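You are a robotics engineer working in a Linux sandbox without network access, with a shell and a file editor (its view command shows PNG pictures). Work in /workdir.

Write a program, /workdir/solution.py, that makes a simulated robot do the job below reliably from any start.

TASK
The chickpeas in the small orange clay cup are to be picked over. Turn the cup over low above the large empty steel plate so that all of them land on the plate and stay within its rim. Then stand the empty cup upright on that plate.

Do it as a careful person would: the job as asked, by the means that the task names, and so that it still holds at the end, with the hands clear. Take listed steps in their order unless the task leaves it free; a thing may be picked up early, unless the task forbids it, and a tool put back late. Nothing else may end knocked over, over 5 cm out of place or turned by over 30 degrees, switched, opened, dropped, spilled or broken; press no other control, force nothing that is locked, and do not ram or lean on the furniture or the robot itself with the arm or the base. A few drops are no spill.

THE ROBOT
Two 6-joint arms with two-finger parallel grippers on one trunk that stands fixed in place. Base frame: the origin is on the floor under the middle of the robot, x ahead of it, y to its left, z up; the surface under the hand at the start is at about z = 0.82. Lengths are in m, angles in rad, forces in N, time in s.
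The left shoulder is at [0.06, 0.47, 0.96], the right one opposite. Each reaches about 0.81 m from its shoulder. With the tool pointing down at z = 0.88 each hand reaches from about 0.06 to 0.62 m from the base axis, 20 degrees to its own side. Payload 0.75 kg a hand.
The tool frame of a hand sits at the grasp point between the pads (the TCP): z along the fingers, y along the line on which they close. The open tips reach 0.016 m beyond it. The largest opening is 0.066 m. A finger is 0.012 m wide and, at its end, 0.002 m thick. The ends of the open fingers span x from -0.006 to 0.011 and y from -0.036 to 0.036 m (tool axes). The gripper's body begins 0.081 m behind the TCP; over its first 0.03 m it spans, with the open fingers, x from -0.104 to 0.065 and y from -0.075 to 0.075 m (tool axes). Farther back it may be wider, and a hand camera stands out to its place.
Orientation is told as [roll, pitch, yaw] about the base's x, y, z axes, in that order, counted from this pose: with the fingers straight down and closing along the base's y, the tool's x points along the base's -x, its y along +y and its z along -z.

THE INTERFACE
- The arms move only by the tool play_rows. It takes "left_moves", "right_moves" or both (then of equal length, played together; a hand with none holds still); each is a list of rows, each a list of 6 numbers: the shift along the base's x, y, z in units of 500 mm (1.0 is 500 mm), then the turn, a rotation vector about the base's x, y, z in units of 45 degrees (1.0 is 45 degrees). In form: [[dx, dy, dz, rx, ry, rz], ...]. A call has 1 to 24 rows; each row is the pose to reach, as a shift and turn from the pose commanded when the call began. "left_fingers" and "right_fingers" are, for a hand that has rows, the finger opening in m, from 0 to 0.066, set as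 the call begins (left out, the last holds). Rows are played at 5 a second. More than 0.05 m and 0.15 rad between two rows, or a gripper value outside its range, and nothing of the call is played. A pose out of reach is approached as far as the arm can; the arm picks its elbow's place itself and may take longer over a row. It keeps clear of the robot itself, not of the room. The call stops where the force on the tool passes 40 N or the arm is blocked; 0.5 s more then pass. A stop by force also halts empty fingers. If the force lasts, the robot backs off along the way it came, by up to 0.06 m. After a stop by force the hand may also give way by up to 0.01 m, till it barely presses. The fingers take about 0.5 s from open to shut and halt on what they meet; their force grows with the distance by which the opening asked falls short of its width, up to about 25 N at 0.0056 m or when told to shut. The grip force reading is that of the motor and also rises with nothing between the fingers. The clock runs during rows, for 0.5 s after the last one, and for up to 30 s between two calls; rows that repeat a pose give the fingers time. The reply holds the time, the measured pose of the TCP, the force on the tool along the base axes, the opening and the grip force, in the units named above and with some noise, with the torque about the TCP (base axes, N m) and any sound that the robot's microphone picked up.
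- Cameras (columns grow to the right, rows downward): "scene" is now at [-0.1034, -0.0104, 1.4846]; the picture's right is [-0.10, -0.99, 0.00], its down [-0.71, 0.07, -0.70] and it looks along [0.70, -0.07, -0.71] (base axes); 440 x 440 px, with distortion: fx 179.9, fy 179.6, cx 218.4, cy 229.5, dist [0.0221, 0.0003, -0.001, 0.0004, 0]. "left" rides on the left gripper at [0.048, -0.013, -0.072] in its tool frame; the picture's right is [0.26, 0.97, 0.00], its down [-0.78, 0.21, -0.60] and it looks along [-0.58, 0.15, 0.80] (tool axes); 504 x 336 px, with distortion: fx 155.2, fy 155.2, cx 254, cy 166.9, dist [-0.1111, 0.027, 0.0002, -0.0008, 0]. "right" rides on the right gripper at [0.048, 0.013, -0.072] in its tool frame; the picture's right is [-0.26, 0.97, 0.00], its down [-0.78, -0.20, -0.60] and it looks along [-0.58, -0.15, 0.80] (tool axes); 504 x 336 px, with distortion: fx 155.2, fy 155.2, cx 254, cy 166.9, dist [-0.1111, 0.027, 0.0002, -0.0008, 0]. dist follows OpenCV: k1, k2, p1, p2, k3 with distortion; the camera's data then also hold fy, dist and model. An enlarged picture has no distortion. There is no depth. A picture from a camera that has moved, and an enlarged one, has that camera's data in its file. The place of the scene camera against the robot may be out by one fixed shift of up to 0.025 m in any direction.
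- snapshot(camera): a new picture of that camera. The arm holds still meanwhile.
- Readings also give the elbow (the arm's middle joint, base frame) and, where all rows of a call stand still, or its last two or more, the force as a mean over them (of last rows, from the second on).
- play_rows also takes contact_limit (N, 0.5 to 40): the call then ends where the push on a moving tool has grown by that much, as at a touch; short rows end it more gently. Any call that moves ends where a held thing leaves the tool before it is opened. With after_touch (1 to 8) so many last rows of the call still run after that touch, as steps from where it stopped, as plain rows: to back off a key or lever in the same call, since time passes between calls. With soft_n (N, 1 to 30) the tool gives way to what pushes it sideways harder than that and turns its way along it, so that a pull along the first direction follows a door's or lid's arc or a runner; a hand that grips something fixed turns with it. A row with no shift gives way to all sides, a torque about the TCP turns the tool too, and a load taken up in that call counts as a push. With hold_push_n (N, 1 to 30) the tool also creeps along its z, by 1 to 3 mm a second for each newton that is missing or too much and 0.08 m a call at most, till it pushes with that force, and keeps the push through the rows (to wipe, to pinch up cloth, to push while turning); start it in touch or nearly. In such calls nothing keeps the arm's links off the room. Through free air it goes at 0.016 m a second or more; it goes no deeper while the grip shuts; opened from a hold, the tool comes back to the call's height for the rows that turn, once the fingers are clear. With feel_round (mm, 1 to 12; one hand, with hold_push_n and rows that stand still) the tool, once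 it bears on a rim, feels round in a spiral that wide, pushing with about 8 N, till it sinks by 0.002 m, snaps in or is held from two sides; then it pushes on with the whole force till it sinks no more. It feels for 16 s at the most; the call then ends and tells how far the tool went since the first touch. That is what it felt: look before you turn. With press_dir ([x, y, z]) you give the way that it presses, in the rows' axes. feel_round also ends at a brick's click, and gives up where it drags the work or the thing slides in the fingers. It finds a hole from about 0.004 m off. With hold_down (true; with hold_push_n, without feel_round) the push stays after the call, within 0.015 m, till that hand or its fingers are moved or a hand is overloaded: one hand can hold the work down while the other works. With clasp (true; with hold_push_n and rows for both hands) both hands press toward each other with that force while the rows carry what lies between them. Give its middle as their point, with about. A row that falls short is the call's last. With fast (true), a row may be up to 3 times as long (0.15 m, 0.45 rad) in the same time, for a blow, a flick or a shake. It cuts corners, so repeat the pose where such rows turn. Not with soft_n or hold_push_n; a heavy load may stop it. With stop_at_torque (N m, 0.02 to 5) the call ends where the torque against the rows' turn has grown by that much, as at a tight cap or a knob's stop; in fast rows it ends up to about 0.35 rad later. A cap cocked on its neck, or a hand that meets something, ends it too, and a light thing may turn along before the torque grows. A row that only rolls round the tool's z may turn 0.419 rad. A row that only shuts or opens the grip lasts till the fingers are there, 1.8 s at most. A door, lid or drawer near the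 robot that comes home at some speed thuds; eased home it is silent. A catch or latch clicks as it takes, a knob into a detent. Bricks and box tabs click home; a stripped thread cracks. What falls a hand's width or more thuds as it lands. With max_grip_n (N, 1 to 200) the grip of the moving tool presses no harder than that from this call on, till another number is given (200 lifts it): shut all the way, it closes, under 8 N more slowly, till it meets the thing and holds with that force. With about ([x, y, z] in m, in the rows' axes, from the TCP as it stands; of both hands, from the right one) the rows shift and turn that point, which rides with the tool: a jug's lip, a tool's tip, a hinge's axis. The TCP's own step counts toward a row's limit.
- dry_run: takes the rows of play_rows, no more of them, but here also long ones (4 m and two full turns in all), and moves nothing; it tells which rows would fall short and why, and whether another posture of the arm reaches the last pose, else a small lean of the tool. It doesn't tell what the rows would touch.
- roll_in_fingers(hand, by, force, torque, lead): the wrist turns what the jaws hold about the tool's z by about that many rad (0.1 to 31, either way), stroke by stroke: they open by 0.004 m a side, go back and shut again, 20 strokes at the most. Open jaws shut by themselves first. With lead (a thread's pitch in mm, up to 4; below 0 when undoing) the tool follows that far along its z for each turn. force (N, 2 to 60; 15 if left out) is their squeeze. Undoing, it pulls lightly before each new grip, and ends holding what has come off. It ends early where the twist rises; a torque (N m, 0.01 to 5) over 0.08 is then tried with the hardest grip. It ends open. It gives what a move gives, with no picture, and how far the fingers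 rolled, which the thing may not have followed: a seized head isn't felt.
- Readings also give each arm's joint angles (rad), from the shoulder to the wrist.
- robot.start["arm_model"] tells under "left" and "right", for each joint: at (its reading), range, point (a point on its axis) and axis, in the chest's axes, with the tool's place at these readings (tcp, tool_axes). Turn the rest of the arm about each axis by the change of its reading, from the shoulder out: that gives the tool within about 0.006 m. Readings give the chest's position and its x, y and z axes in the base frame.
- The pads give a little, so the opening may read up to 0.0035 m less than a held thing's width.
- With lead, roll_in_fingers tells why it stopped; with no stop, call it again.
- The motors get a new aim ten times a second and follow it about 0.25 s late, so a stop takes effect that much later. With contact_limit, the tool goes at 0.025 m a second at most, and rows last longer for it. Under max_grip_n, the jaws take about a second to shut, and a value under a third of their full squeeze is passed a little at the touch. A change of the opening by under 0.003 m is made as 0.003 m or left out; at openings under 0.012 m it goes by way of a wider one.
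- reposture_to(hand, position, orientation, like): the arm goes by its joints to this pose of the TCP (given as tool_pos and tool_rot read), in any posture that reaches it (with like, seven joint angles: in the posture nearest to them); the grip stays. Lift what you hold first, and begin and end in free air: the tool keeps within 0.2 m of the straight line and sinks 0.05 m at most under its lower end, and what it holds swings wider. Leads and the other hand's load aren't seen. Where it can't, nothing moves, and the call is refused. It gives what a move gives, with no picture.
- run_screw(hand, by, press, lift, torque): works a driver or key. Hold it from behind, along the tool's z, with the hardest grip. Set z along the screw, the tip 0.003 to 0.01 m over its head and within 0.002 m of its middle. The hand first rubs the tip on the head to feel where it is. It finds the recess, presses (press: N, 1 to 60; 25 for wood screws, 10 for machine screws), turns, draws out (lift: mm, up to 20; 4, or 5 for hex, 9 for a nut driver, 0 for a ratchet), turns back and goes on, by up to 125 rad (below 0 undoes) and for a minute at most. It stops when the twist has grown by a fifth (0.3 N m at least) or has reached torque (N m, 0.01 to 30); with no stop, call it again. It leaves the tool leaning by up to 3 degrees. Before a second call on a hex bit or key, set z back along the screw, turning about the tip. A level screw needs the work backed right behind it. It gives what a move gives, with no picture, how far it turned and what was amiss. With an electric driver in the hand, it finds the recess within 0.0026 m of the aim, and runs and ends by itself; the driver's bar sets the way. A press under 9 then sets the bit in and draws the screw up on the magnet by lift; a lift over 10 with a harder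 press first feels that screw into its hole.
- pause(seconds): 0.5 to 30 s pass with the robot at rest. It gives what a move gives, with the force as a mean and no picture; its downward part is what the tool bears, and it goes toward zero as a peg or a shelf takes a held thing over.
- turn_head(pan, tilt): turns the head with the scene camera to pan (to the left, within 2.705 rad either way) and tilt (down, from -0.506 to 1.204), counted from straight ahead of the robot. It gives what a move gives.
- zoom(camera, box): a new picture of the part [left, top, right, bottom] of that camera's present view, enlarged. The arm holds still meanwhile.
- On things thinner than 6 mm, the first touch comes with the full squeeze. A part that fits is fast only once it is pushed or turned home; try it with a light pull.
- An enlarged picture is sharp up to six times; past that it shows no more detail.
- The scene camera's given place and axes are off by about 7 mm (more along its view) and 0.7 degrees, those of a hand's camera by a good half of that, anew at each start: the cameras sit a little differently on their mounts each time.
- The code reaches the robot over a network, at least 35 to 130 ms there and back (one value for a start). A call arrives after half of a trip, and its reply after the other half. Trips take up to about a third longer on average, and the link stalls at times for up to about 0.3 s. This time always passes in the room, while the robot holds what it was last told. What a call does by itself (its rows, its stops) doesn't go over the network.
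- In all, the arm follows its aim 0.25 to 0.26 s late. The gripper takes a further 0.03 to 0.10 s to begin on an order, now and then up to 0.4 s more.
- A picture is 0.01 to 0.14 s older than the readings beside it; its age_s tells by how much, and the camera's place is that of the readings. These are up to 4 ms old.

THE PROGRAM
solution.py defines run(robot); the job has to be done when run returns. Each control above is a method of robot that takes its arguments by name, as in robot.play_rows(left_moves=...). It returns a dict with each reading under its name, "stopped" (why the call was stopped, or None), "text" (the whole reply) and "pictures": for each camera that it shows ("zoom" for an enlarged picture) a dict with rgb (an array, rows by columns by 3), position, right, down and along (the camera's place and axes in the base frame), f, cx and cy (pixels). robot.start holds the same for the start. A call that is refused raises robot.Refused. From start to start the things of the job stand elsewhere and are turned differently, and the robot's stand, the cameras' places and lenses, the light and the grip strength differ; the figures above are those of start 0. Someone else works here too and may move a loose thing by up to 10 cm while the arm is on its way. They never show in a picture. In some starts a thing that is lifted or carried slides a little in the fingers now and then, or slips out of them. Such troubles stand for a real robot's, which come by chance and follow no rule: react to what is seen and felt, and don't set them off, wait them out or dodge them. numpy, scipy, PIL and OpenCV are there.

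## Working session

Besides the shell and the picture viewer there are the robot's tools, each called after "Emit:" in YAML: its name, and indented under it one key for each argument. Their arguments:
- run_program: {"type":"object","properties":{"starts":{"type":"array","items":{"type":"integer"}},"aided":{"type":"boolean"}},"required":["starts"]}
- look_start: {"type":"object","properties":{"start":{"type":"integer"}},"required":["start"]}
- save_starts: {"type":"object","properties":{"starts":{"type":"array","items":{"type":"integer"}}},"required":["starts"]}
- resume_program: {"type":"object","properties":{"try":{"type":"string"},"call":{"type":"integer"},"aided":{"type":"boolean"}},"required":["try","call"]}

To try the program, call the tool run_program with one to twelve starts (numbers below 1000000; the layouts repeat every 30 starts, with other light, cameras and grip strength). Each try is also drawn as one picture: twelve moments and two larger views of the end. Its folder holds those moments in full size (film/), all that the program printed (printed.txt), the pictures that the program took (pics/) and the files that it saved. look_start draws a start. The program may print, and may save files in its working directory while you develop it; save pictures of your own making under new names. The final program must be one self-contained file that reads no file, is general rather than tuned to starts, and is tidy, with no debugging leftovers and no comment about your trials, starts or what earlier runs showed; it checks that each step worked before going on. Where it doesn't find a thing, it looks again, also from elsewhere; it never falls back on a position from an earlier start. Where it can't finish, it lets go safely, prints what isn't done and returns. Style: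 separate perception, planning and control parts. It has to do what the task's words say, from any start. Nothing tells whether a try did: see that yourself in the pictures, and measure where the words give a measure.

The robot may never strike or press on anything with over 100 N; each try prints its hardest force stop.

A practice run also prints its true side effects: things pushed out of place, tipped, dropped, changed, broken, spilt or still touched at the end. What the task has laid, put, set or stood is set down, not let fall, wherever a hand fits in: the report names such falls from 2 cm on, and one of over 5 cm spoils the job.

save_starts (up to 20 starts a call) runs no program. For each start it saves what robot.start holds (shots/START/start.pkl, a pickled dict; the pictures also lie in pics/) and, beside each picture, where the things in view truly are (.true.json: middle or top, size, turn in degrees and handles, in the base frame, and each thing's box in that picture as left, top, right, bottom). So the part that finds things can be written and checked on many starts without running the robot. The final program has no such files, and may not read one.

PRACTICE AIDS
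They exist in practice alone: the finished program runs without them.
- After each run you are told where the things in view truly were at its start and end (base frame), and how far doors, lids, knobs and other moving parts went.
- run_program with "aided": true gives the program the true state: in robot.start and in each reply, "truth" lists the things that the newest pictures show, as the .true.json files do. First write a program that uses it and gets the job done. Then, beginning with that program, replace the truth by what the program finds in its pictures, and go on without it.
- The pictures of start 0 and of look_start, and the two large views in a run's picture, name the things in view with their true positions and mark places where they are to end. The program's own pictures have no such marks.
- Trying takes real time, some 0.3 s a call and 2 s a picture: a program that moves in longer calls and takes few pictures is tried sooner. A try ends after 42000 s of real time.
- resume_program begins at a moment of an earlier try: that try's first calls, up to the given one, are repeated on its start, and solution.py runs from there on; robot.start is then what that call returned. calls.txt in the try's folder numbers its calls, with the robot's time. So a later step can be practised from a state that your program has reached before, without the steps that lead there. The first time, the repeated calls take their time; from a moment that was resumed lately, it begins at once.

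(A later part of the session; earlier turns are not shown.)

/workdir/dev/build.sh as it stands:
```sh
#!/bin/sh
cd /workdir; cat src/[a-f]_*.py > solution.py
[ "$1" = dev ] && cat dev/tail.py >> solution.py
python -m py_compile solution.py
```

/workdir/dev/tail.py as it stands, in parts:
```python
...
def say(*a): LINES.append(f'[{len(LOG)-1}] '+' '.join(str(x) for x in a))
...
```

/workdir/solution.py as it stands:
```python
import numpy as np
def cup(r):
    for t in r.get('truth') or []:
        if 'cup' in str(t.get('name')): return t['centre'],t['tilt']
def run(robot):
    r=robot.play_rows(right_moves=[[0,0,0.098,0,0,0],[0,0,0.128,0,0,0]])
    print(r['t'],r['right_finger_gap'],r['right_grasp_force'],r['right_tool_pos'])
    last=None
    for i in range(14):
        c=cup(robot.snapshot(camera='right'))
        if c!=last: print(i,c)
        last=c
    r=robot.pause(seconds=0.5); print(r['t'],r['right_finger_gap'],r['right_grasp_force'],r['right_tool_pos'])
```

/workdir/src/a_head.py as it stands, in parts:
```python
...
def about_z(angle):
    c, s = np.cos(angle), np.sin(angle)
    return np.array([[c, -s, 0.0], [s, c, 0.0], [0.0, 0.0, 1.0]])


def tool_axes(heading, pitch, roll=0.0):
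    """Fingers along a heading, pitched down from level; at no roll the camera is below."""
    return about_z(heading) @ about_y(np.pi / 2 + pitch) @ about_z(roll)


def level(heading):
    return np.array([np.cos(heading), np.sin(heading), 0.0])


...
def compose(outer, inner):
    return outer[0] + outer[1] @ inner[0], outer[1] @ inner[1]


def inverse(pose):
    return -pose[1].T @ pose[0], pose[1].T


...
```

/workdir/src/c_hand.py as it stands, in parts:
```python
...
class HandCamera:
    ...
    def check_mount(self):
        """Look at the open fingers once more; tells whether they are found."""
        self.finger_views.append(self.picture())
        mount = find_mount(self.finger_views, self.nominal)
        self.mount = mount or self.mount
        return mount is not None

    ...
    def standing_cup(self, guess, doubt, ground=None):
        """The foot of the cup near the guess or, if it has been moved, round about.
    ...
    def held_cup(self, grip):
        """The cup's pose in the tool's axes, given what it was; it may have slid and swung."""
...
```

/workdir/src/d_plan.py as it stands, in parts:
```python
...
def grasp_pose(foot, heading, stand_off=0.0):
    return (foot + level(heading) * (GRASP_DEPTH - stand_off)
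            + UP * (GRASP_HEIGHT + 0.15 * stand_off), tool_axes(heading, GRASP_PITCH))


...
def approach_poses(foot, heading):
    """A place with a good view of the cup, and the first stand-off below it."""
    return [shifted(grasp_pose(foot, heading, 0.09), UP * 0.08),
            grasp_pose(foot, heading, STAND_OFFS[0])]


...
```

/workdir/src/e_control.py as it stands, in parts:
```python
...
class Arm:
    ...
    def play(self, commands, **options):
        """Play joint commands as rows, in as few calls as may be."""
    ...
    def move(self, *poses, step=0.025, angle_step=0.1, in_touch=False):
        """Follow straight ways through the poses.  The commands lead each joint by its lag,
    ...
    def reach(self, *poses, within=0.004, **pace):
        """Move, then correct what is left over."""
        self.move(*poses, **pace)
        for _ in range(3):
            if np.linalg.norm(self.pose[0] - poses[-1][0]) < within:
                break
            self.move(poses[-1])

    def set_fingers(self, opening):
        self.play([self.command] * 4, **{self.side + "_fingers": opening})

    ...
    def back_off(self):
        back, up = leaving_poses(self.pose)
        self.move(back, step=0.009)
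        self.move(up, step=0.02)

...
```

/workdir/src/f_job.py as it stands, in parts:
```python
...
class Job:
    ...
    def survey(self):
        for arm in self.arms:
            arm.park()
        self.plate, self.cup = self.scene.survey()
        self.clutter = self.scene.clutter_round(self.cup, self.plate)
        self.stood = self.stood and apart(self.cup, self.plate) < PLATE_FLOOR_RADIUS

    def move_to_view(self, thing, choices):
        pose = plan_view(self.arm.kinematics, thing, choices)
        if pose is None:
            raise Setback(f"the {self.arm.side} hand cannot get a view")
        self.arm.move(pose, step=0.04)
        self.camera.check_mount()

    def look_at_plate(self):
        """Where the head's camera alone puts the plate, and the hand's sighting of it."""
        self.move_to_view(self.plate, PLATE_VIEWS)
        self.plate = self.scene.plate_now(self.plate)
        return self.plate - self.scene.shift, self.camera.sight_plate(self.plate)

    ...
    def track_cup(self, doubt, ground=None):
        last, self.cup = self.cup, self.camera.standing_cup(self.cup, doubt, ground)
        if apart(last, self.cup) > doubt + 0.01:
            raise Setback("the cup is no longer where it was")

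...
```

Emit:
resume_program:
  try: "020_start43"
  call: 30
  aided: true

```text
start 43: the program ran to its end; ended at 31 s after 16 calls; force stops 0; side effects: clay cup is still touched; picture: runs/022_start43/film.png
truly, at the start (base frame, m): clay cup middle [0.474, -0.218, 0.855], turned 143.0 degrees; thali plate middle [0.413, 0.023, 0.833], turned -3.0 degrees; puri press lid middle [0.551, -0.39, 0.857], turned to -0.0 degrees (shut 0.0, open 105.0); hand mill crank middle [0.64, 0.216, 0.898], turned to -0.0 degrees (shut 0.0, open 360.0)
truly, at the end (base frame, m): clay cup middle [0.473, -0.216, 0.869], turned 153.0 degrees; thali plate middle [0.413, 0.023, 0.833], turned -3.0 degrees; puri press lid middle [0.551, -0.39, 0.857], turned to -0.0 degrees (shut 0.0, open 105.0); utensil drawer middle [0.493, -0.25, 0.679], slid to 0.0 (shut 0.0, open 0.336); churn paddle middle [0.7, -0.05, 0.889], turned to -0.0 degrees (shut 0.0, open 360.0); churn pot middle [0.7, -0.05, 0.906], turned 180.0 degrees; churn crank middle [0.73, -0.104, 1.022], turned to -0.0 degrees (shut 0.0, open 360.0); churn head middle [0.752, -0.05, 1.066], slid to -0.0 (shut 0.0, open 0.14); dough ball middle [0.45, -0.64, 0.839]
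truly, parts that move: puri press lid turns from 0 (shut) to 105 (open) degrees: -0 at the start, -0 to -0 on the way, -0 at the end; hand mill crank turns from 0 (shut) to 360 (open) degrees: -0 at the start, -0 to -0 on the way, -0 at the end; utensil drawer slides from 0 (shut) to 336 (open) mm: 0 at the start, 0 to 0 on the way, 0 at the end; churn paddle turns from 0 (shut) to 360 (open) degrees: -0 at the start, -0 to -0 on the way, -0 at the end; churn crank turns from 0 (shut) to 360 (open) degrees: -0 at the start, -0 to -0 on the way, -0 at the end; churn head slides from 0 (shut) to 140 (open) mm: -0 at the start, -0 to -0 on the way, -0 at the end
29.0 0.0568 1.5 [0.4837, -0.197, 0.8924]
0 ([0.473, -0.216, 0.868], 4)
30.9 0.0561 27.7 [0.484, -0.1973, 0.8931]
```

```bash
cd /workdir
dev/build.sh dev; cat >> solution.py <<'E'

def truth(robot,side):
    s=robot.snapshot(camera=side)
    for t in s.get('truth') or []:
        if 'cup' in str(t.get('name')): return np.array(t['centre']),t['tilt']
def gp(foot,heading,pitch,height,depth): return foot+level(heading)*depth+UP*height,tool_axes(heading,np.radians(pitch))
def _attempt(self):
    arm=self.arm=self.arms[0]; cam=self.camera; robot=arm.robot
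    self.look_at_plate(); self.move_to_view(self.cup,CUP_VIEWS); self.cup=cam.standing_cup(self.cup,0.03,COUNTER_Z); h=-0.1
    arm.move(approach_poses(self.cup,h)[0]); cam.check_mount(); self.track_cup(0.025,COUNTER_Z)
    arm.move(approach_poses(self.cup,h)[1],step=0.015); self.track_cup(0.012,COUNTER_Z)
    arm.move(grasp_pose(self.cup,h,0.042),step=0.007); self.track_cup(0.012)
    for pitch,hs in((40,(.019,.027,.035,.045)),(60,(.027,.037)),(28,(.035,.045))):
      for hi,height in enumerate(hs):
        for depth in (-.012,-.004,.004,.012,.020)[::(1,-1)[hi%2]]:
            arm.reach(gp(self.cup,h,pitch,height,depth),step=0.005,within=0.002)
            arm.play([arm.command]*8,right_fingers=0.0,max_grip_n=5); g1=arm.gap
            grip=cam.held_cup(compose(inverse(arm.pose),(self.cup,about_z(h))))
            arm.play([arm.command]*4,right_fingers=0.0,max_grip_n=200); g2=arm.gap
            g=cam.held_cup(grip); t=inverse(grip); t2=inverse(g)
            say('GAP',pitch,'h %.1f d %.1f p %.1f'%(t[0][2]*1e3,t[0][0]*1e3,np.degrees(np.arcsin(-t[1][2,2]))),g1,'| h %.1f d %.1f p %.1f'%(t2[0][2]*1e3,t2[0][0]*1e3,np.degrees(np.arcsin(-t2[1][2,2]))),g2)
            arm.set_fingers(OPEN); self.cup=cam.standing_cup(self.cup,0.012)
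    arm.back_off(); self.poured=self.stood=True; raise SystemExit
def _do(self):
    self.survey()
    try: _attempt(self)
    except SystemExit: pass
    return []
Job.do=_do
E
python -m py_compile solution.py
```

```text
(no output)
```

Emit:
run_program:
  starts: [32]
  aided: true

```text
start 32: the program ran to its end; ended at 121 s after 94 calls; force stops 0; side effects: clay cup tipped; spilled 4 ml or g; something was spilt; picture: runs/023_start32/film.png
truly, at the start (base frame, m): clay cup middle [0.415, -0.17, 0.855], turned -135.0 degrees; thali plate middle [0.499, 0.066, 0.833], turned 3.0 degrees; puri press lid middle [0.601, -0.39, 0.857], turned to -0.0 degrees (shut 0.0, open 105.0)
truly, at the end (base frame, m): clay cup middle [0.493, -0.171, 0.848], turned -104.0 degrees; thali plate middle [0.499, 0.066, 0.833], turned 3.0 degrees; utensil drawer middle [0.543, -0.25, 0.679], slid to 0.0 (shut 0.0, open 0.336); puri press lid middle [0.601, -0.39, 0.857], turned to -0.0 degrees (shut 0.0, open 105.0); churn paddle middle [0.75, -0.05, 0.889], turned to -0.0 degrees (shut 0.0, open 360.0); churn pot middle [0.75, -0.05, 0.906], turned 180.0 degrees; churn crank middle [0.78, -0.104, 1.022], turned to -0.0 degrees (shut 0.0, open 360.0); stove right knob middle [0.142, 0.769, 0.875], turned to -0.0 degrees (shut 0.0, open 150.0)
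truly, parts that move: puri press lid turns from 0 (shut) to 105 (open) degrees: -0 at the start, -0 to -0 on the way, -0 at the end; stove right knob turns from 0 (shut) to 150 (open) degrees: -0 at the start, -0 to -0 on the way, -0 at the end; churn paddle turns from 0 (shut) to 360 (open) degrees: -0 at the start, -0 to -0 on the way, -0 at the end; churn crank turns from 0 (shut) to 360 (open) degrees: -0 at the start, -0 to -0 on the way, -0 at the end; churn head slides from 0 (shut) to 140 (open) mm: -0 at the start, -0 to -0 on the way, -0 at the end; hand mill crank turns from 0 (shut) to 360 (open) degrees: -0 at the start, -0 to -0 on the way, -0 at the end; utensil drawer slides from 0 (shut) to 336 (open) mm: 0 at the start, 0 to 0 on the way, 0 at the end
^^^^^^^^^^^^^^^^
  File "solution.py", line 1052, in play
    self.take(self.robot.play_rows(**{self.side + "_moves": np.array(rows).tolist()},
    ~~~~~~~~~^^^^^^^^^^^^^^^^^^^^^^^^^^^^^^^^^^^^^^^^^^^^^^^^^^^^^^^^^^^^^^^^^^^^^^^^
                                   **options))
                                   ^^^^^^^^^^^
  File "solution.py", line 1018, in take
    raise Setback(f"the {self.side} arm stopped: {reply['stopped'] or 'out of reach'}")
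<run_path>.Setback: the right arm stopped: stopped in row 4 (right hand): the held thing left the tool; the commanded pose is now the measured one
```

```bash
cd /workdir && ls && ls src dev && wc -l src/*.py && cat dev/build.sh && grep GAP runs/023_start32/trace.txt
```

```text
__pycache__
dev
pics
runs
shots
solution.py
src
start0
summ.py
dev:
base.py
build.sh
e1.py
e2.py
e3.py
e4.py
e5.py
ed.py
exp_lift.py
exp_slip.py
jb.py
kin.py
lagfit.py
lagfit2.py
lagrows.npy
lk.py
mont.py
prof.py
replay.py
show.py
sol_009.py
src_v1
t.py
t1.py
t10.py
t11.py
t12.py
t13.py
t2.py
t3.py
t4.py
t5.py
t6.py
t7.py
t8.py
t9.py
tail.py
tp.py

src:
a_head.py
b_view.py
c_hand.py
d_plan.py
e_control.py
f_job.py
  187 src/a_head.py
  276 src/b_view.py
  240 src/c_hand.py
  284 src/d_plan.py
  118 src/e_control.py
  299 src/f_job.py
 1404 total
#!/bin/sh
cd /workdir; cat src/[a-f]_*.py > solution.py
[ "$1" = dev ] && cat dev/tail.py >> solution.py
python -m py_compile solution.py
[29] GAP 40 h 18.8 d -10.5 p 38.8 0.0489 | h 8.0 d -22.4 p 33.4 0.037
[36] GAP 40 h 19.5 d -2.9 p 38.6 0.0544 | h 16.6 d -6.0 p 34.6 0.0484
[43] GAP 40 h 18.5 d 3.8 p 38.6 0.0552 | h 18.5 d 3.9 p 38.5 0.0548
[50] GAP 40 h 18.5 d 13.7 p 41.2 0.0549 | h 18.5 d 13.7 p 41.0 0.0544
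[57] GAP 40 h 21.2 d 19.0 p 44.8 0.0548 | h 20.7 d 19.5 p 44.5 0.0548
[67] GAP 40 h 28.3 d 23.9 p 40.1 0.0552 | h 28.3 d 23.9 p 40.1 0.0552
[74] GAP 40 h 27.2 d 8.3 p 40.5 0.0569 | h 27.4 d 8.1 p 39.5 0.0564
[81] GAP 40 h 26.8 d 3.2 p 38.8 0.0569 | h 26.8 d 3.2 p 38.7 0.0564
[88] GAP 40 h 27.2 d -4.6 p 38.8 0.0574 | h 27.3 d -4.6 p 38.7 0.0569
```

```bash
cd /workdir && cat src/a_head.py src/d_plan.py
```

```text
"""Turn a cup of chickpeas over above a steel plate, then stand it on that plate.

The parts, in order: geometry, perception, planning, control and the job itself.
Lengths are in m and angles in rad.  A pose is a pair (position, rotation matrix).
"""
import copy
from dataclasses import dataclass

import cv2
import numpy as np
from scipy import ndimage
from scipy.optimize import least_squares
from scipy.spatial.transform import Rotation

UP = np.array([0.0, 0.0, 1.0])
COUNTER_Z = 0.82

CUP_PROFILE = ((0.0, 0.0178), (0.0304, 0.0299), (0.071, 0.0337))  # (height, radius)
CUP_HEIGHT, CUP_RADIUS = CUP_PROFILE[-1]
PLATE_RADIUS = 0.1275
PLATE_FLOOR_RADIUS = 0.114
PLATE_FLOOR_Z = COUNTER_Z + 0.004
PLATE_RIM_Z = COUNTER_Z + 0.026
PEA_SIZE = 0.009

OPEN = 0.066
TOOL_DOWN = np.diag([-1.0, 1.0, -1.0])  # the tool's axes at roll, pitch, yaw = 0


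class Setback(Exception):
    """A step did not work out; the job goes on from a fresh look."""


# ---------------------------------------------------------------------- geometry

def turn(vector):
    return Rotation.from_rotvec(vector).as_matrix()


def turn_between(first, second):
    """The rotation vector, in outer axes, that takes one orientation to another."""
    return Rotation.from_matrix(second @ first.T).as_rotvec()


def about_y(angle):
    c, s = np.cos(angle), np.sin(angle)
    return np.array([[c, 0.0, s], [0.0, 1.0, 0.0], [-s, 0.0, c]])


def about_z(angle):
    c, s = np.cos(angle), np.sin(angle)
    return np.array([[c, -s, 0.0], [s, c, 0.0], [0.0, 0.0, 1.0]])


def tool_axes(heading, pitch, roll=0.0):
    """Fingers along a heading, pitched down from level; at no roll the camera is below."""
    return about_z(heading) @ about_y(np.pi / 2 + pitch) @ about_z(roll)


def level(heading):
    return np.array([np.cos(heading), np.sin(heading), 0.0])


def bearing(vector):
    return np.arctan2(vector[1], vector[0])


def at_height(point, z):
    return np.array([point[0], point[1], z])


def apart(first, second):
    """The distance between points as seen from above."""
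    return np.linalg.norm(np.asarray(first)[..., :2] - np.asarray(second)[..., :2], axis=-1)


def circle(radius, z, count=32):
    angles = np.linspace(0, 2 * np.pi, count, endpoint=False)
    return np.c_[radius * np.cos(angles), radius * np.sin(angles), np.full(count, z)]


def lattice(*axes):
    return np.stack(np.meshgrid(*axes, indexing="ij"), -1).reshape(-1, len(axes))


def span(half, step):
    return np.arange(-round(half / step), round(half / step) + 1) * step


def placed(pose, points):
    return pose[0] + points @ pose[1].T


def compose(outer, inner):
    return outer[0] + outer[1] @ inner[0], outer[1] @ inner[1]


def inverse(pose):
    return -pose[1].T @ pose[0], pose[1].T


def shifted(pose, shift):
    return pose[0] + shift, pose[1]


def tilt_of(axes):
    return np.arccos(np.clip(axes[2, 2], -1, 1))


def straight(first, second, step, angle_step):
    """Poses along the straight way from one pose (left out) to another."""
    shift, rotation = second[0] - first[0], turn_between(first[1], second[1])
    count = max(1, int(np.ceil(max(np.linalg.norm(shift) / step,
                                   np.linalg.norm(rotation) / angle_step))))
    return [(first[0] + shift * k, turn(rotation * k) @ first[1])
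            for k in np.arange(1, count + 1) / count]


def through(poses, step, angle_step):
    """Poses along straight ways from the first pose (left out) through the others."""
    return [pose for first, second in zip(poses, poses[1:])
            for pose in straight(first, second, step, angle_step)]


class Kinematics:
    """One arm: yaw, shoulder, elbow and a spherical wrist (roll, bend, roll)."""

    MOVING = [0, 1, 3, 4, 5, 6]

    def __init__(self, start, side):
        model = start["arm_model"][side]
        points, axes = np.array(model["point"]), np.array(model["axis"])
        upper = points[3] - points[1]
        self.shoulder = points[1] + start["chest position"]
        self.side = np.sign(self.shoulder[1])  # 1 on the left
        self.upper_arm = np.linalg.norm(upper)
        self.forearm = np.linalg.norm(points[5] - points[3])
        self.hand = np.linalg.norm(model["tcp"] - points[5])
        self.crook = np.arctan2(upper @ np.cross(axes[1], UP), upper[2]) - model["at"][1]
        sense = np.sign(axes[0, 2])
        self.sense = np.array([sense, 1, 1, sense, 1, sense])
        self.limits = np.array(model["range"])[self.MOVING]

    def from_reading(self, reading):
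        return np.array(reading)[self.MOVING] * self.sense

    def to_reading(self, joints):
        return np.insert(joints * self.sense, 2, 0.0).tolist()

    def pose(self, joints):
        yaw = about_z(joints[0])
        upper = yaw @ about_y(joints[1] + self.crook)
        fore = yaw @ about_y(joints[1] + joints[2])
        axes = fore @ about_z(joints[3]) @ about_y(joints[4]) @ about_z(joints[5])
        return (self.shoulder + upper[:, 2] * self.upper_arm + fore[:, 2] * self.forearm
                + axes[:, 2] * self.hand), axes

    def levers(self, joints):
        """For each joint, the lever that the arm's weight has on it."""
        def height(angles):
            return (self.upper_arm * np.cos(angles[1] + self.crook)
                    + 0.55 * self.forearm * np.cos(angles[1] + angles[2])
                    + 0.27 * self.hand * self.pose(angles)[1][2, 2])

        return (height(joints) - np.array([height(joints + 1e-4 * e) for e in np.eye(6)])) / 1e-4

    def stretch(self, pose):
        """The wrist's distance from the shoulder as a share of the most it can be."""
        wrist = pose[0] - pose[1][:, 2] * self.hand
        return np.linalg.norm(wrist - self.shoulder) / (self.upper_arm + self.forearm)

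    def joints(self, pose):
        """The elbow-up solution with the wrist bent forward, or None."""
        if not 0.2 < self.stretch(pose) < 0.996:
            return None
        wrist = pose[0] - pose[1][:, 2] * self.hand - self.shoulder
        a, b, d = self.upper_arm, self.forearm, np.linalg.norm(wrist)
        yaw, slant = bearing(wrist), np.arccos(wrist[2] / d)
        shoulder = slant - np.arccos((a * a + d * d - b * b) / (2 * a * d)) - self.crook
        fore = slant + np.arccos((b * b + d * d - a * a) / (2 * b * d))
        rest = (about_z(yaw) @ about_y(fore)).T @ pose[1]
        joints = np.array([yaw, shoulder, fore - shoulder, bearing(rest[:, 2]), tilt_of(rest),
                           np.arctan2(rest[2, 1], -rest[2, 0])])
        inside = (joints > self.limits[:, 0] + 0.04) & (joints < self.limits[:, 1] - 0.04)
        return joints if inside.all() else None


# ---------------------------------------------------------------------- planning

# The grasp is low and deep: the cup widens upward, so it wedges itself if it slides.
GRASP_PITCH = np.radians(40)
GRASP_HEIGHT = 0.027  # of the TCP over the cup's foot
GRASP_DEPTH = 0.017  # of the TCP beyond the cup's axis
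STAND_OFFS = (0.07, 0.042, 0.02)
CARRY_Z = PLATE_RIM_Z + 0.018  # of the cup's foot
POUR_GAP = 0.02  # between the cup and the plate's floor
POUR_BEYOND = 0.035  # of the TCP beyond the plate's middle; the peas land well behind it
RELAY_COST = 1.2  # of standing the cup on the counter for the other arm
HEADINGS = np.arange(-1.9, 1.91, 0.1)

HAND = np.array([(x, side * y, z) for side in (1, -1) for x, y, z in (
    (0.010, 0.036, 0.016),  # fingertips
    (0.018, 0.053, -0.030), (0.020, 0.075, -0.055),  # backs of the fingers
    (0.056, 0.025, -0.068), (0.065, 0.025, -0.081),  # camera
    (0.030, 0.075, -0.081), (0.030, 0.075, -0.111), (-0.030, 0.075, -0.081),  # rail
    (-0.102, 0.021, -0.096), (-0.111, 0.021, -0.117))])  # bracket on the back
LOWER_HAND = HAND[HAND[:, 0] > 0]

# (distance short of a thing, rise, pitch)
PLATE_VIEWS = [(back, 0.19, 1.55 - 2 * back) for back in np.arange(0.09, 0.37, 0.03)]
CUP_VIEWS = [(back, 0.185, 1.6 - 3 * back) for back in (0.13, 0.16, 0.19, 0.22, 0.25)]


def heading_of(pose):
    return bearing(pose[1][:, 2])


def grasp_pose(foot, heading, stand_off=0.0):
    return (foot + level(heading) * (GRASP_DEPTH - stand_off)
            + UP * (GRASP_HEIGHT + 0.15 * stand_off), tool_axes(heading, GRASP_PITCH))


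USUAL_GRIP = inverse(grasp_pose(np.zeros(3), 0.0))  # the cup's pose in the tool's axes


def has_slid(grip):
    """Whether the cup sits too far from where it was gripped to be turned over safely."""
    shift = placed(grip, CUP_MIDDLE) - placed(USUAL_GRIP, CUP_MIDDLE)
    return np.linalg.norm(shift) > 0.011 or tilt_of(USUAL_GRIP[1].T @ grip[1]) > np.radians(14)


def holding_pose(grip, foot, heading):
    """The tool's pose with which the held cup is upright with its foot at a place."""
    axis = grip[1][:, 2]
    axes = tool_axes(heading, np.arctan2(-axis[2], -axis[0]))
    return foot - axes @ grip[0], axes


def carrying_pose(grip, foot, heading):
    return holding_pose(grip, at_height(foot, CARRY_Z), heading)


def approach_poses(foot, heading):
    """A place with a good view of the cup, and the first stand-off below it."""
    return [shifted(grasp_pose(foot, heading, 0.09), UP * 0.08),
            grasp_pose(foot, heading, STAND_OFFS[0])]


def leaving_poses(pose):
    """Draw the open fingers back from round the cup, then up."""
    behind = -level(heading_of(pose))
    return [shifted(pose, behind * 0.045 + UP * 0.01), shifted(pose, behind * 0.07 + UP * 0.09)]


def turning_poses(grip, spot, heading, sense):
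    """Roll the cup over, then level the hand to turn it further; all as low as is safe."""
    upright = np.arcsin(-holding_pose(grip, spot, heading)[1][2, 2])
    steps = [(roll, np.interp(roll, [0, np.pi], [upright, 0.63]))
             for roll in np.linspace(0, np.pi, 13)]
    steps += [(np.pi, pitch) for pitch in np.linspace(0.63, 0.03, 6)[1:]]
    poses = []
    for roll, pitch in steps:
        axes = tool_axes(heading, pitch, sense * roll)
        cup_below = -(placed(grip, CUP_CORNERS) @ axes[2]).min()
        hand_below = -(HAND @ axes[2]).min()
        cup_clears = np.interp(roll, [0, np.pi / 2], [CARRY_Z, PLATE_FLOOR_Z + POUR_GAP])
        height = max(cup_clears + cup_below, PLATE_RIM_Z + 0.016 + hand_below)
        poses.append((at_height(spot, height), axes))
    return poses


def righting_poses(grip, pose, sense):
    """The way back from anywhere in the turning, a little higher to clear the peas."""
    poses = turning_poses(grip, pose[0], heading_of(pose), sense)
    nearest = np.argmin([np.linalg.norm(turn_between(pose[1], each[1])) for each in poses])
    lowest = poses[0][0][2]
    return [(at_height(position, max(position[2] + 0.008, lowest)), axes)
            for position, axes in poses[nearest:0:-1]] + poses[:1]


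def strain(kinematics, poses):
    """How near a path comes to the arm's limits: 0 well inside, infinite beyond.
    Near full stretch the joints' friction alone would read as a force that stops the arm."""
    stretch = max(kinematics.stretch(pose) for pose in poses)
    if stretch > 0.95:
        return np.inf
    path = []
    for pose in poses:
        joints = kinematics.joints(pose)
        if joints is None or joints[4] < 0.3 or (path and np.abs(joints - path[-1]).max() > 1.6):
            return np.inf
        path.append(joints)
    bend = min(joints[4] for joints in path)
    return max(0.0, 0.55 - bend) / 0.25 + max(0.0, stretch - 0.89) / 0.035


def way_strain(kinematics, first, last):
    """The strain on the straight way to a pose; none if its beginning is not yet known."""
    return strain(kinematics, straight(first, last, 0.05, 0.25)) if first else 0.0


def hand_points(poses):
    return np.concatenate([placed(pose, LOWER_HAND) for pose in poses])


def rim_crowding(poses, plate):
    """How near the hand comes to the plate's rim: 0 well clear, over 3 touching."""
    points = hand_points(poses)
    beside = np.maximum(np.abs(apart(points, plate) - (PLATE_RADIUS - 0.004)) - 0.012, 0.0)
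    above = points[:, 2] - PLATE_RIM_Z
    gap = np.where(beside > 0, np.hypot(beside, np.maximum(above, 0.0)), above)
    return 3 * max(0.0, 1 - gap.min() / 0.015) ** 2


def crowding(poses, clutter):
    """How near the hand comes to other things."""
    clearance = clutter.clearance(hand_points(poses))
    return (np.maximum(0.0, 1 - clearance / 0.03) ** 2).sum() / len(poses)


def cheapest(options):
    """Of (cost, ...) tuples the cheapest with a finite cost, or None."""
    return min((each for each in options if each and np.isfinite(each[0])),
               key=lambda each: each[0], default=None)


def plan_view(kinematics, thing, choices):
    """The first of the views of a thing that is in easy reach, or None."""
    heading = bearing(thing - kinematics.shoulder)
    poses = ((thing - level(heading) * back + UP * rise, tool_axes(heading, pitch))
             for back, rise, pitch in choices)
    return next((pose for pose in poses if strain(kinematics, [pose]) < 0.6), None)


def plan_grasp(kinematics, foot, plate, clutter, onward=None, headings=HEADINGS):
    """(cost, heading) of the best grasp, from which the arm can go on to a pose, or None."""
    def cost(heading):
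        low = [grasp_pose(foot, heading, back) for back in (*STAND_OFFS, 0.0)]
        total = strain(kinematics, approach_poses(foot, heading) + low)
        if np.isinf(total):
            return total
        total += crowding(low, clutter) + rim_crowding(low, plate)
        if onward is None:
            return total + 0.2 * abs(heading)
        lifted = carrying_pose(USUAL_GRIP, foot, heading)
        return (total + 0.5 * way_strain(kinematics, lifted, onward)
                + 0.2 * abs(heading - heading_of(onward)))

    return cheapest((cost(heading), heading) for heading in headings)


def plan_pour(kinematics, plate, grip, coming_from=None):
    """(cost, poses) of the best way to turn the cup over above the plate, or None."""
    best = None
    for offset in sorted(lattice([0.0, -0.01, -0.02], span(0.02, 0.01)), key=np.linalg.norm):
        off_middle = (np.linalg.norm(offset) / 0.02) ** 2
        if best and best[0] <= off_middle:
            break
        shape = turning_poses(grip, at_height(offset + [POUR_BEYOND, 0.0], 0.0), 0.0, kinematics.side)
        for heading in HEADINGS[np.abs(HEADINGS) < 1.0]:
            poses = [compose((at_height(plate, 0.0), about_z(heading)), pose) for pose in shape]
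            cost = off_middle + 0.3 * abs(heading) + strain(kinematics, poses)
            if np.isfinite(cost):
                cost += 0.5 * way_strain(kinematics, coming_from, poses[0])
            best = cheapest([best, (cost, poses)])
    return best


def plan_aside(kinematics, plate, clutter, grip, coming_from):
    """(cost, foot, heading) for holding the cup where the head sees all the plate, or None."""
    options = []
    for direction, heading in lattice(np.radians([90, 105, 120]), span(0.8, 0.2)):
        foot = plate + level(kinematics.side * direction) * (PLATE_RADIUS + 0.07)
        pose = carrying_pose(grip, foot, heading)
        hiding = 2 * max(0.0, kinematics.side * heading) + (direction - np.pi / 2)
        options.append((way_strain(kinematics, coming_from, pose) + crowding([pose], clutter)
                        + hiding + 0.3 * abs(heading), foot, heading))
    return cheapest(options)


def setting_cost(kinematics, grip, foot, heading, plate, coming_from):
    """The cost of standing the held cup at a place and leaving it there, and the low poses."""
    above = carrying_pose(grip, foot, heading)
    down = holding_pose(grip, foot, heading)
    back, up = leaving_poses(down)
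    low = [down, *straight(down, back, 0.025, 1.0)]
    cost = strain(kinematics, [above, *low, up])
    if np.isfinite(cost):
        cost += rim_crowding(low, plate) + 0.5 * way_strain(kinematics, coming_from, above)
        cost += 0.3 * abs(heading - (heading_of(coming_from) if coming_from else 0.0))
    return cost, low


def plan_stand(kinematics, plate, peas, grip, coming_from):
    """(cost, foot, heading) for standing the cup on a free part of the plate, or None."""
    feet = at_height(plate, PLATE_FLOOR_Z) + lattice(span(0.08, 0.01), span(0.08, 0.01), [0.0])
    feet = feet[apart(feet, plate) < 0.081]
    room = apart(feet[:, None], peas).min(1, initial=1.0) - CUP_PROFILE[0][1]
    costs = 4 * np.maximum(0.0, 1 - room / 0.03) ** 2 + (apart(feet, plate) / 0.07) ** 2
    best = None
    for index in np.argsort(costs):
        if best and best[0] <= costs[index] + 0.5:
            break
        for heading in span(1.2, 0.2):
            cost, _ = setting_cost(kinematics, grip, feet[index], heading, plate, coming_from)
            best = cheapest([best, (cost + costs[index], feet[index], heading)])
    return best


def resting_places(home, plate, clutter):
    """Where the cup may stand for a while: where it came from, and on bare counter."""
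    feet = at_height(home, COUNTER_Z) + lattice(span(0.3, 0.03), span(0.48, 0.03), [0.0])
    feet = feet[apart(feet, plate) > PLATE_RADIUS + 0.065]
    margin = np.r_[circle(0.025, 0.0, 8), circle(0.05, 0.0, 16), [[-0.085, 0.0, 0.0]]]
    feet = list(feet[clutter.is_bare(feet[:, None] + margin).all(1)])
    return feet + [home] * int(abs(apart(home, plate) - PLATE_RADIUS) > CUP_RADIUS)


def plan_rest(giver, grip, coming_from, taker, onward, here, feet, plate, clutter):
    """(cost, foot, heading) for standing the cup at one of some places near here, such that
    an arm can take it from there and go on to a pose; or None."""
    best = None
    for foot in sorted(feet, key=lambda foot: apart(foot, here)):
        far = 3 * apart(foot, here)
        if best and best[0] <= far + 0.3:
            break
        taking = plan_grasp(taker, foot, plate, clutter, onward, span(1.2, 0.2))
        for heading in span(1.6, 0.2) if taking else ():
            cost, low = setting_cost(giver, grip, foot, heading, plate, coming_from)
            cost += taking[0] + crowding(low, clutter) + far
            best = cheapest([best, (cost, foot, heading)])
    return best


def plan_route(holder, other, grip, coming_from, cup, plate, clutter):
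    """(cost, next pose, rest) for an arm that has lifted the cup, or None.  It pours itself,
    or else rest is the foot and heading at which it leaves the cup for the other arm."""
    own, theirs = plan_pour(holder, plate, grip, coming_from), plan_pour(other, plate, USUAL_GRIP)
    options = [own and (own[0], own[1][0], None)]
    if theirs and (not own or own[0] > theirs[0] + RELAY_COST):
        rest = plan_rest(holder, grip, coming_from, other, theirs[1][0], cup,
                         resting_places(cup, plate, clutter), plate, clutter)
        options.append(rest and (theirs[0] + RELAY_COST + rest[0],
                                 carrying_pose(grip, *rest[1:]), rest[1:]))
    return cheapest(options)


def plan_start(kinematics, other, cup, plate, clutter):
    """(cost, pose to go on to) if this arm picks the cup up, or None."""
    route = (plan_grasp(kinematics, cup, plate, clutter)
             and plan_route(kinematics, other, USUAL_GRIP, None, cup, plate, clutter))
    grasp = route and plan_grasp(kinematics, cup, plate, clutter, route[1])
    return grasp and (grasp[0] + route[0], route[1])


def plan_look_inside(kinematics, foot, coming_from):
    """(cost, poses) that roll the hand camera to right above the standing cup and, with the
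    last pose, away again; or None."""
    options = []
    for heading in span(1.2, 0.2):
        ahead = level(heading)
        short = foot + UP * (CUP_HEIGHT + 0.07) - ahead * 0.04
        poses = [(short, tool_axes(heading, 0.7, kinematics.side * roll))
                 for roll in np.linspace(0, np.pi, 5)]
        poses += [shifted(poses[-1], ahead * 0.062 - UP * 0.02),
                  shifted(poses[-1], UP * 0.06 - ahead * 0.03)]
        options.append((strain(kinematics, poses) + way_strain(kinematics, coming_from, poses[0])
                        + 0.3 * abs(heading - heading_of(coming_from)), poses))
    return cheapest(options)
```

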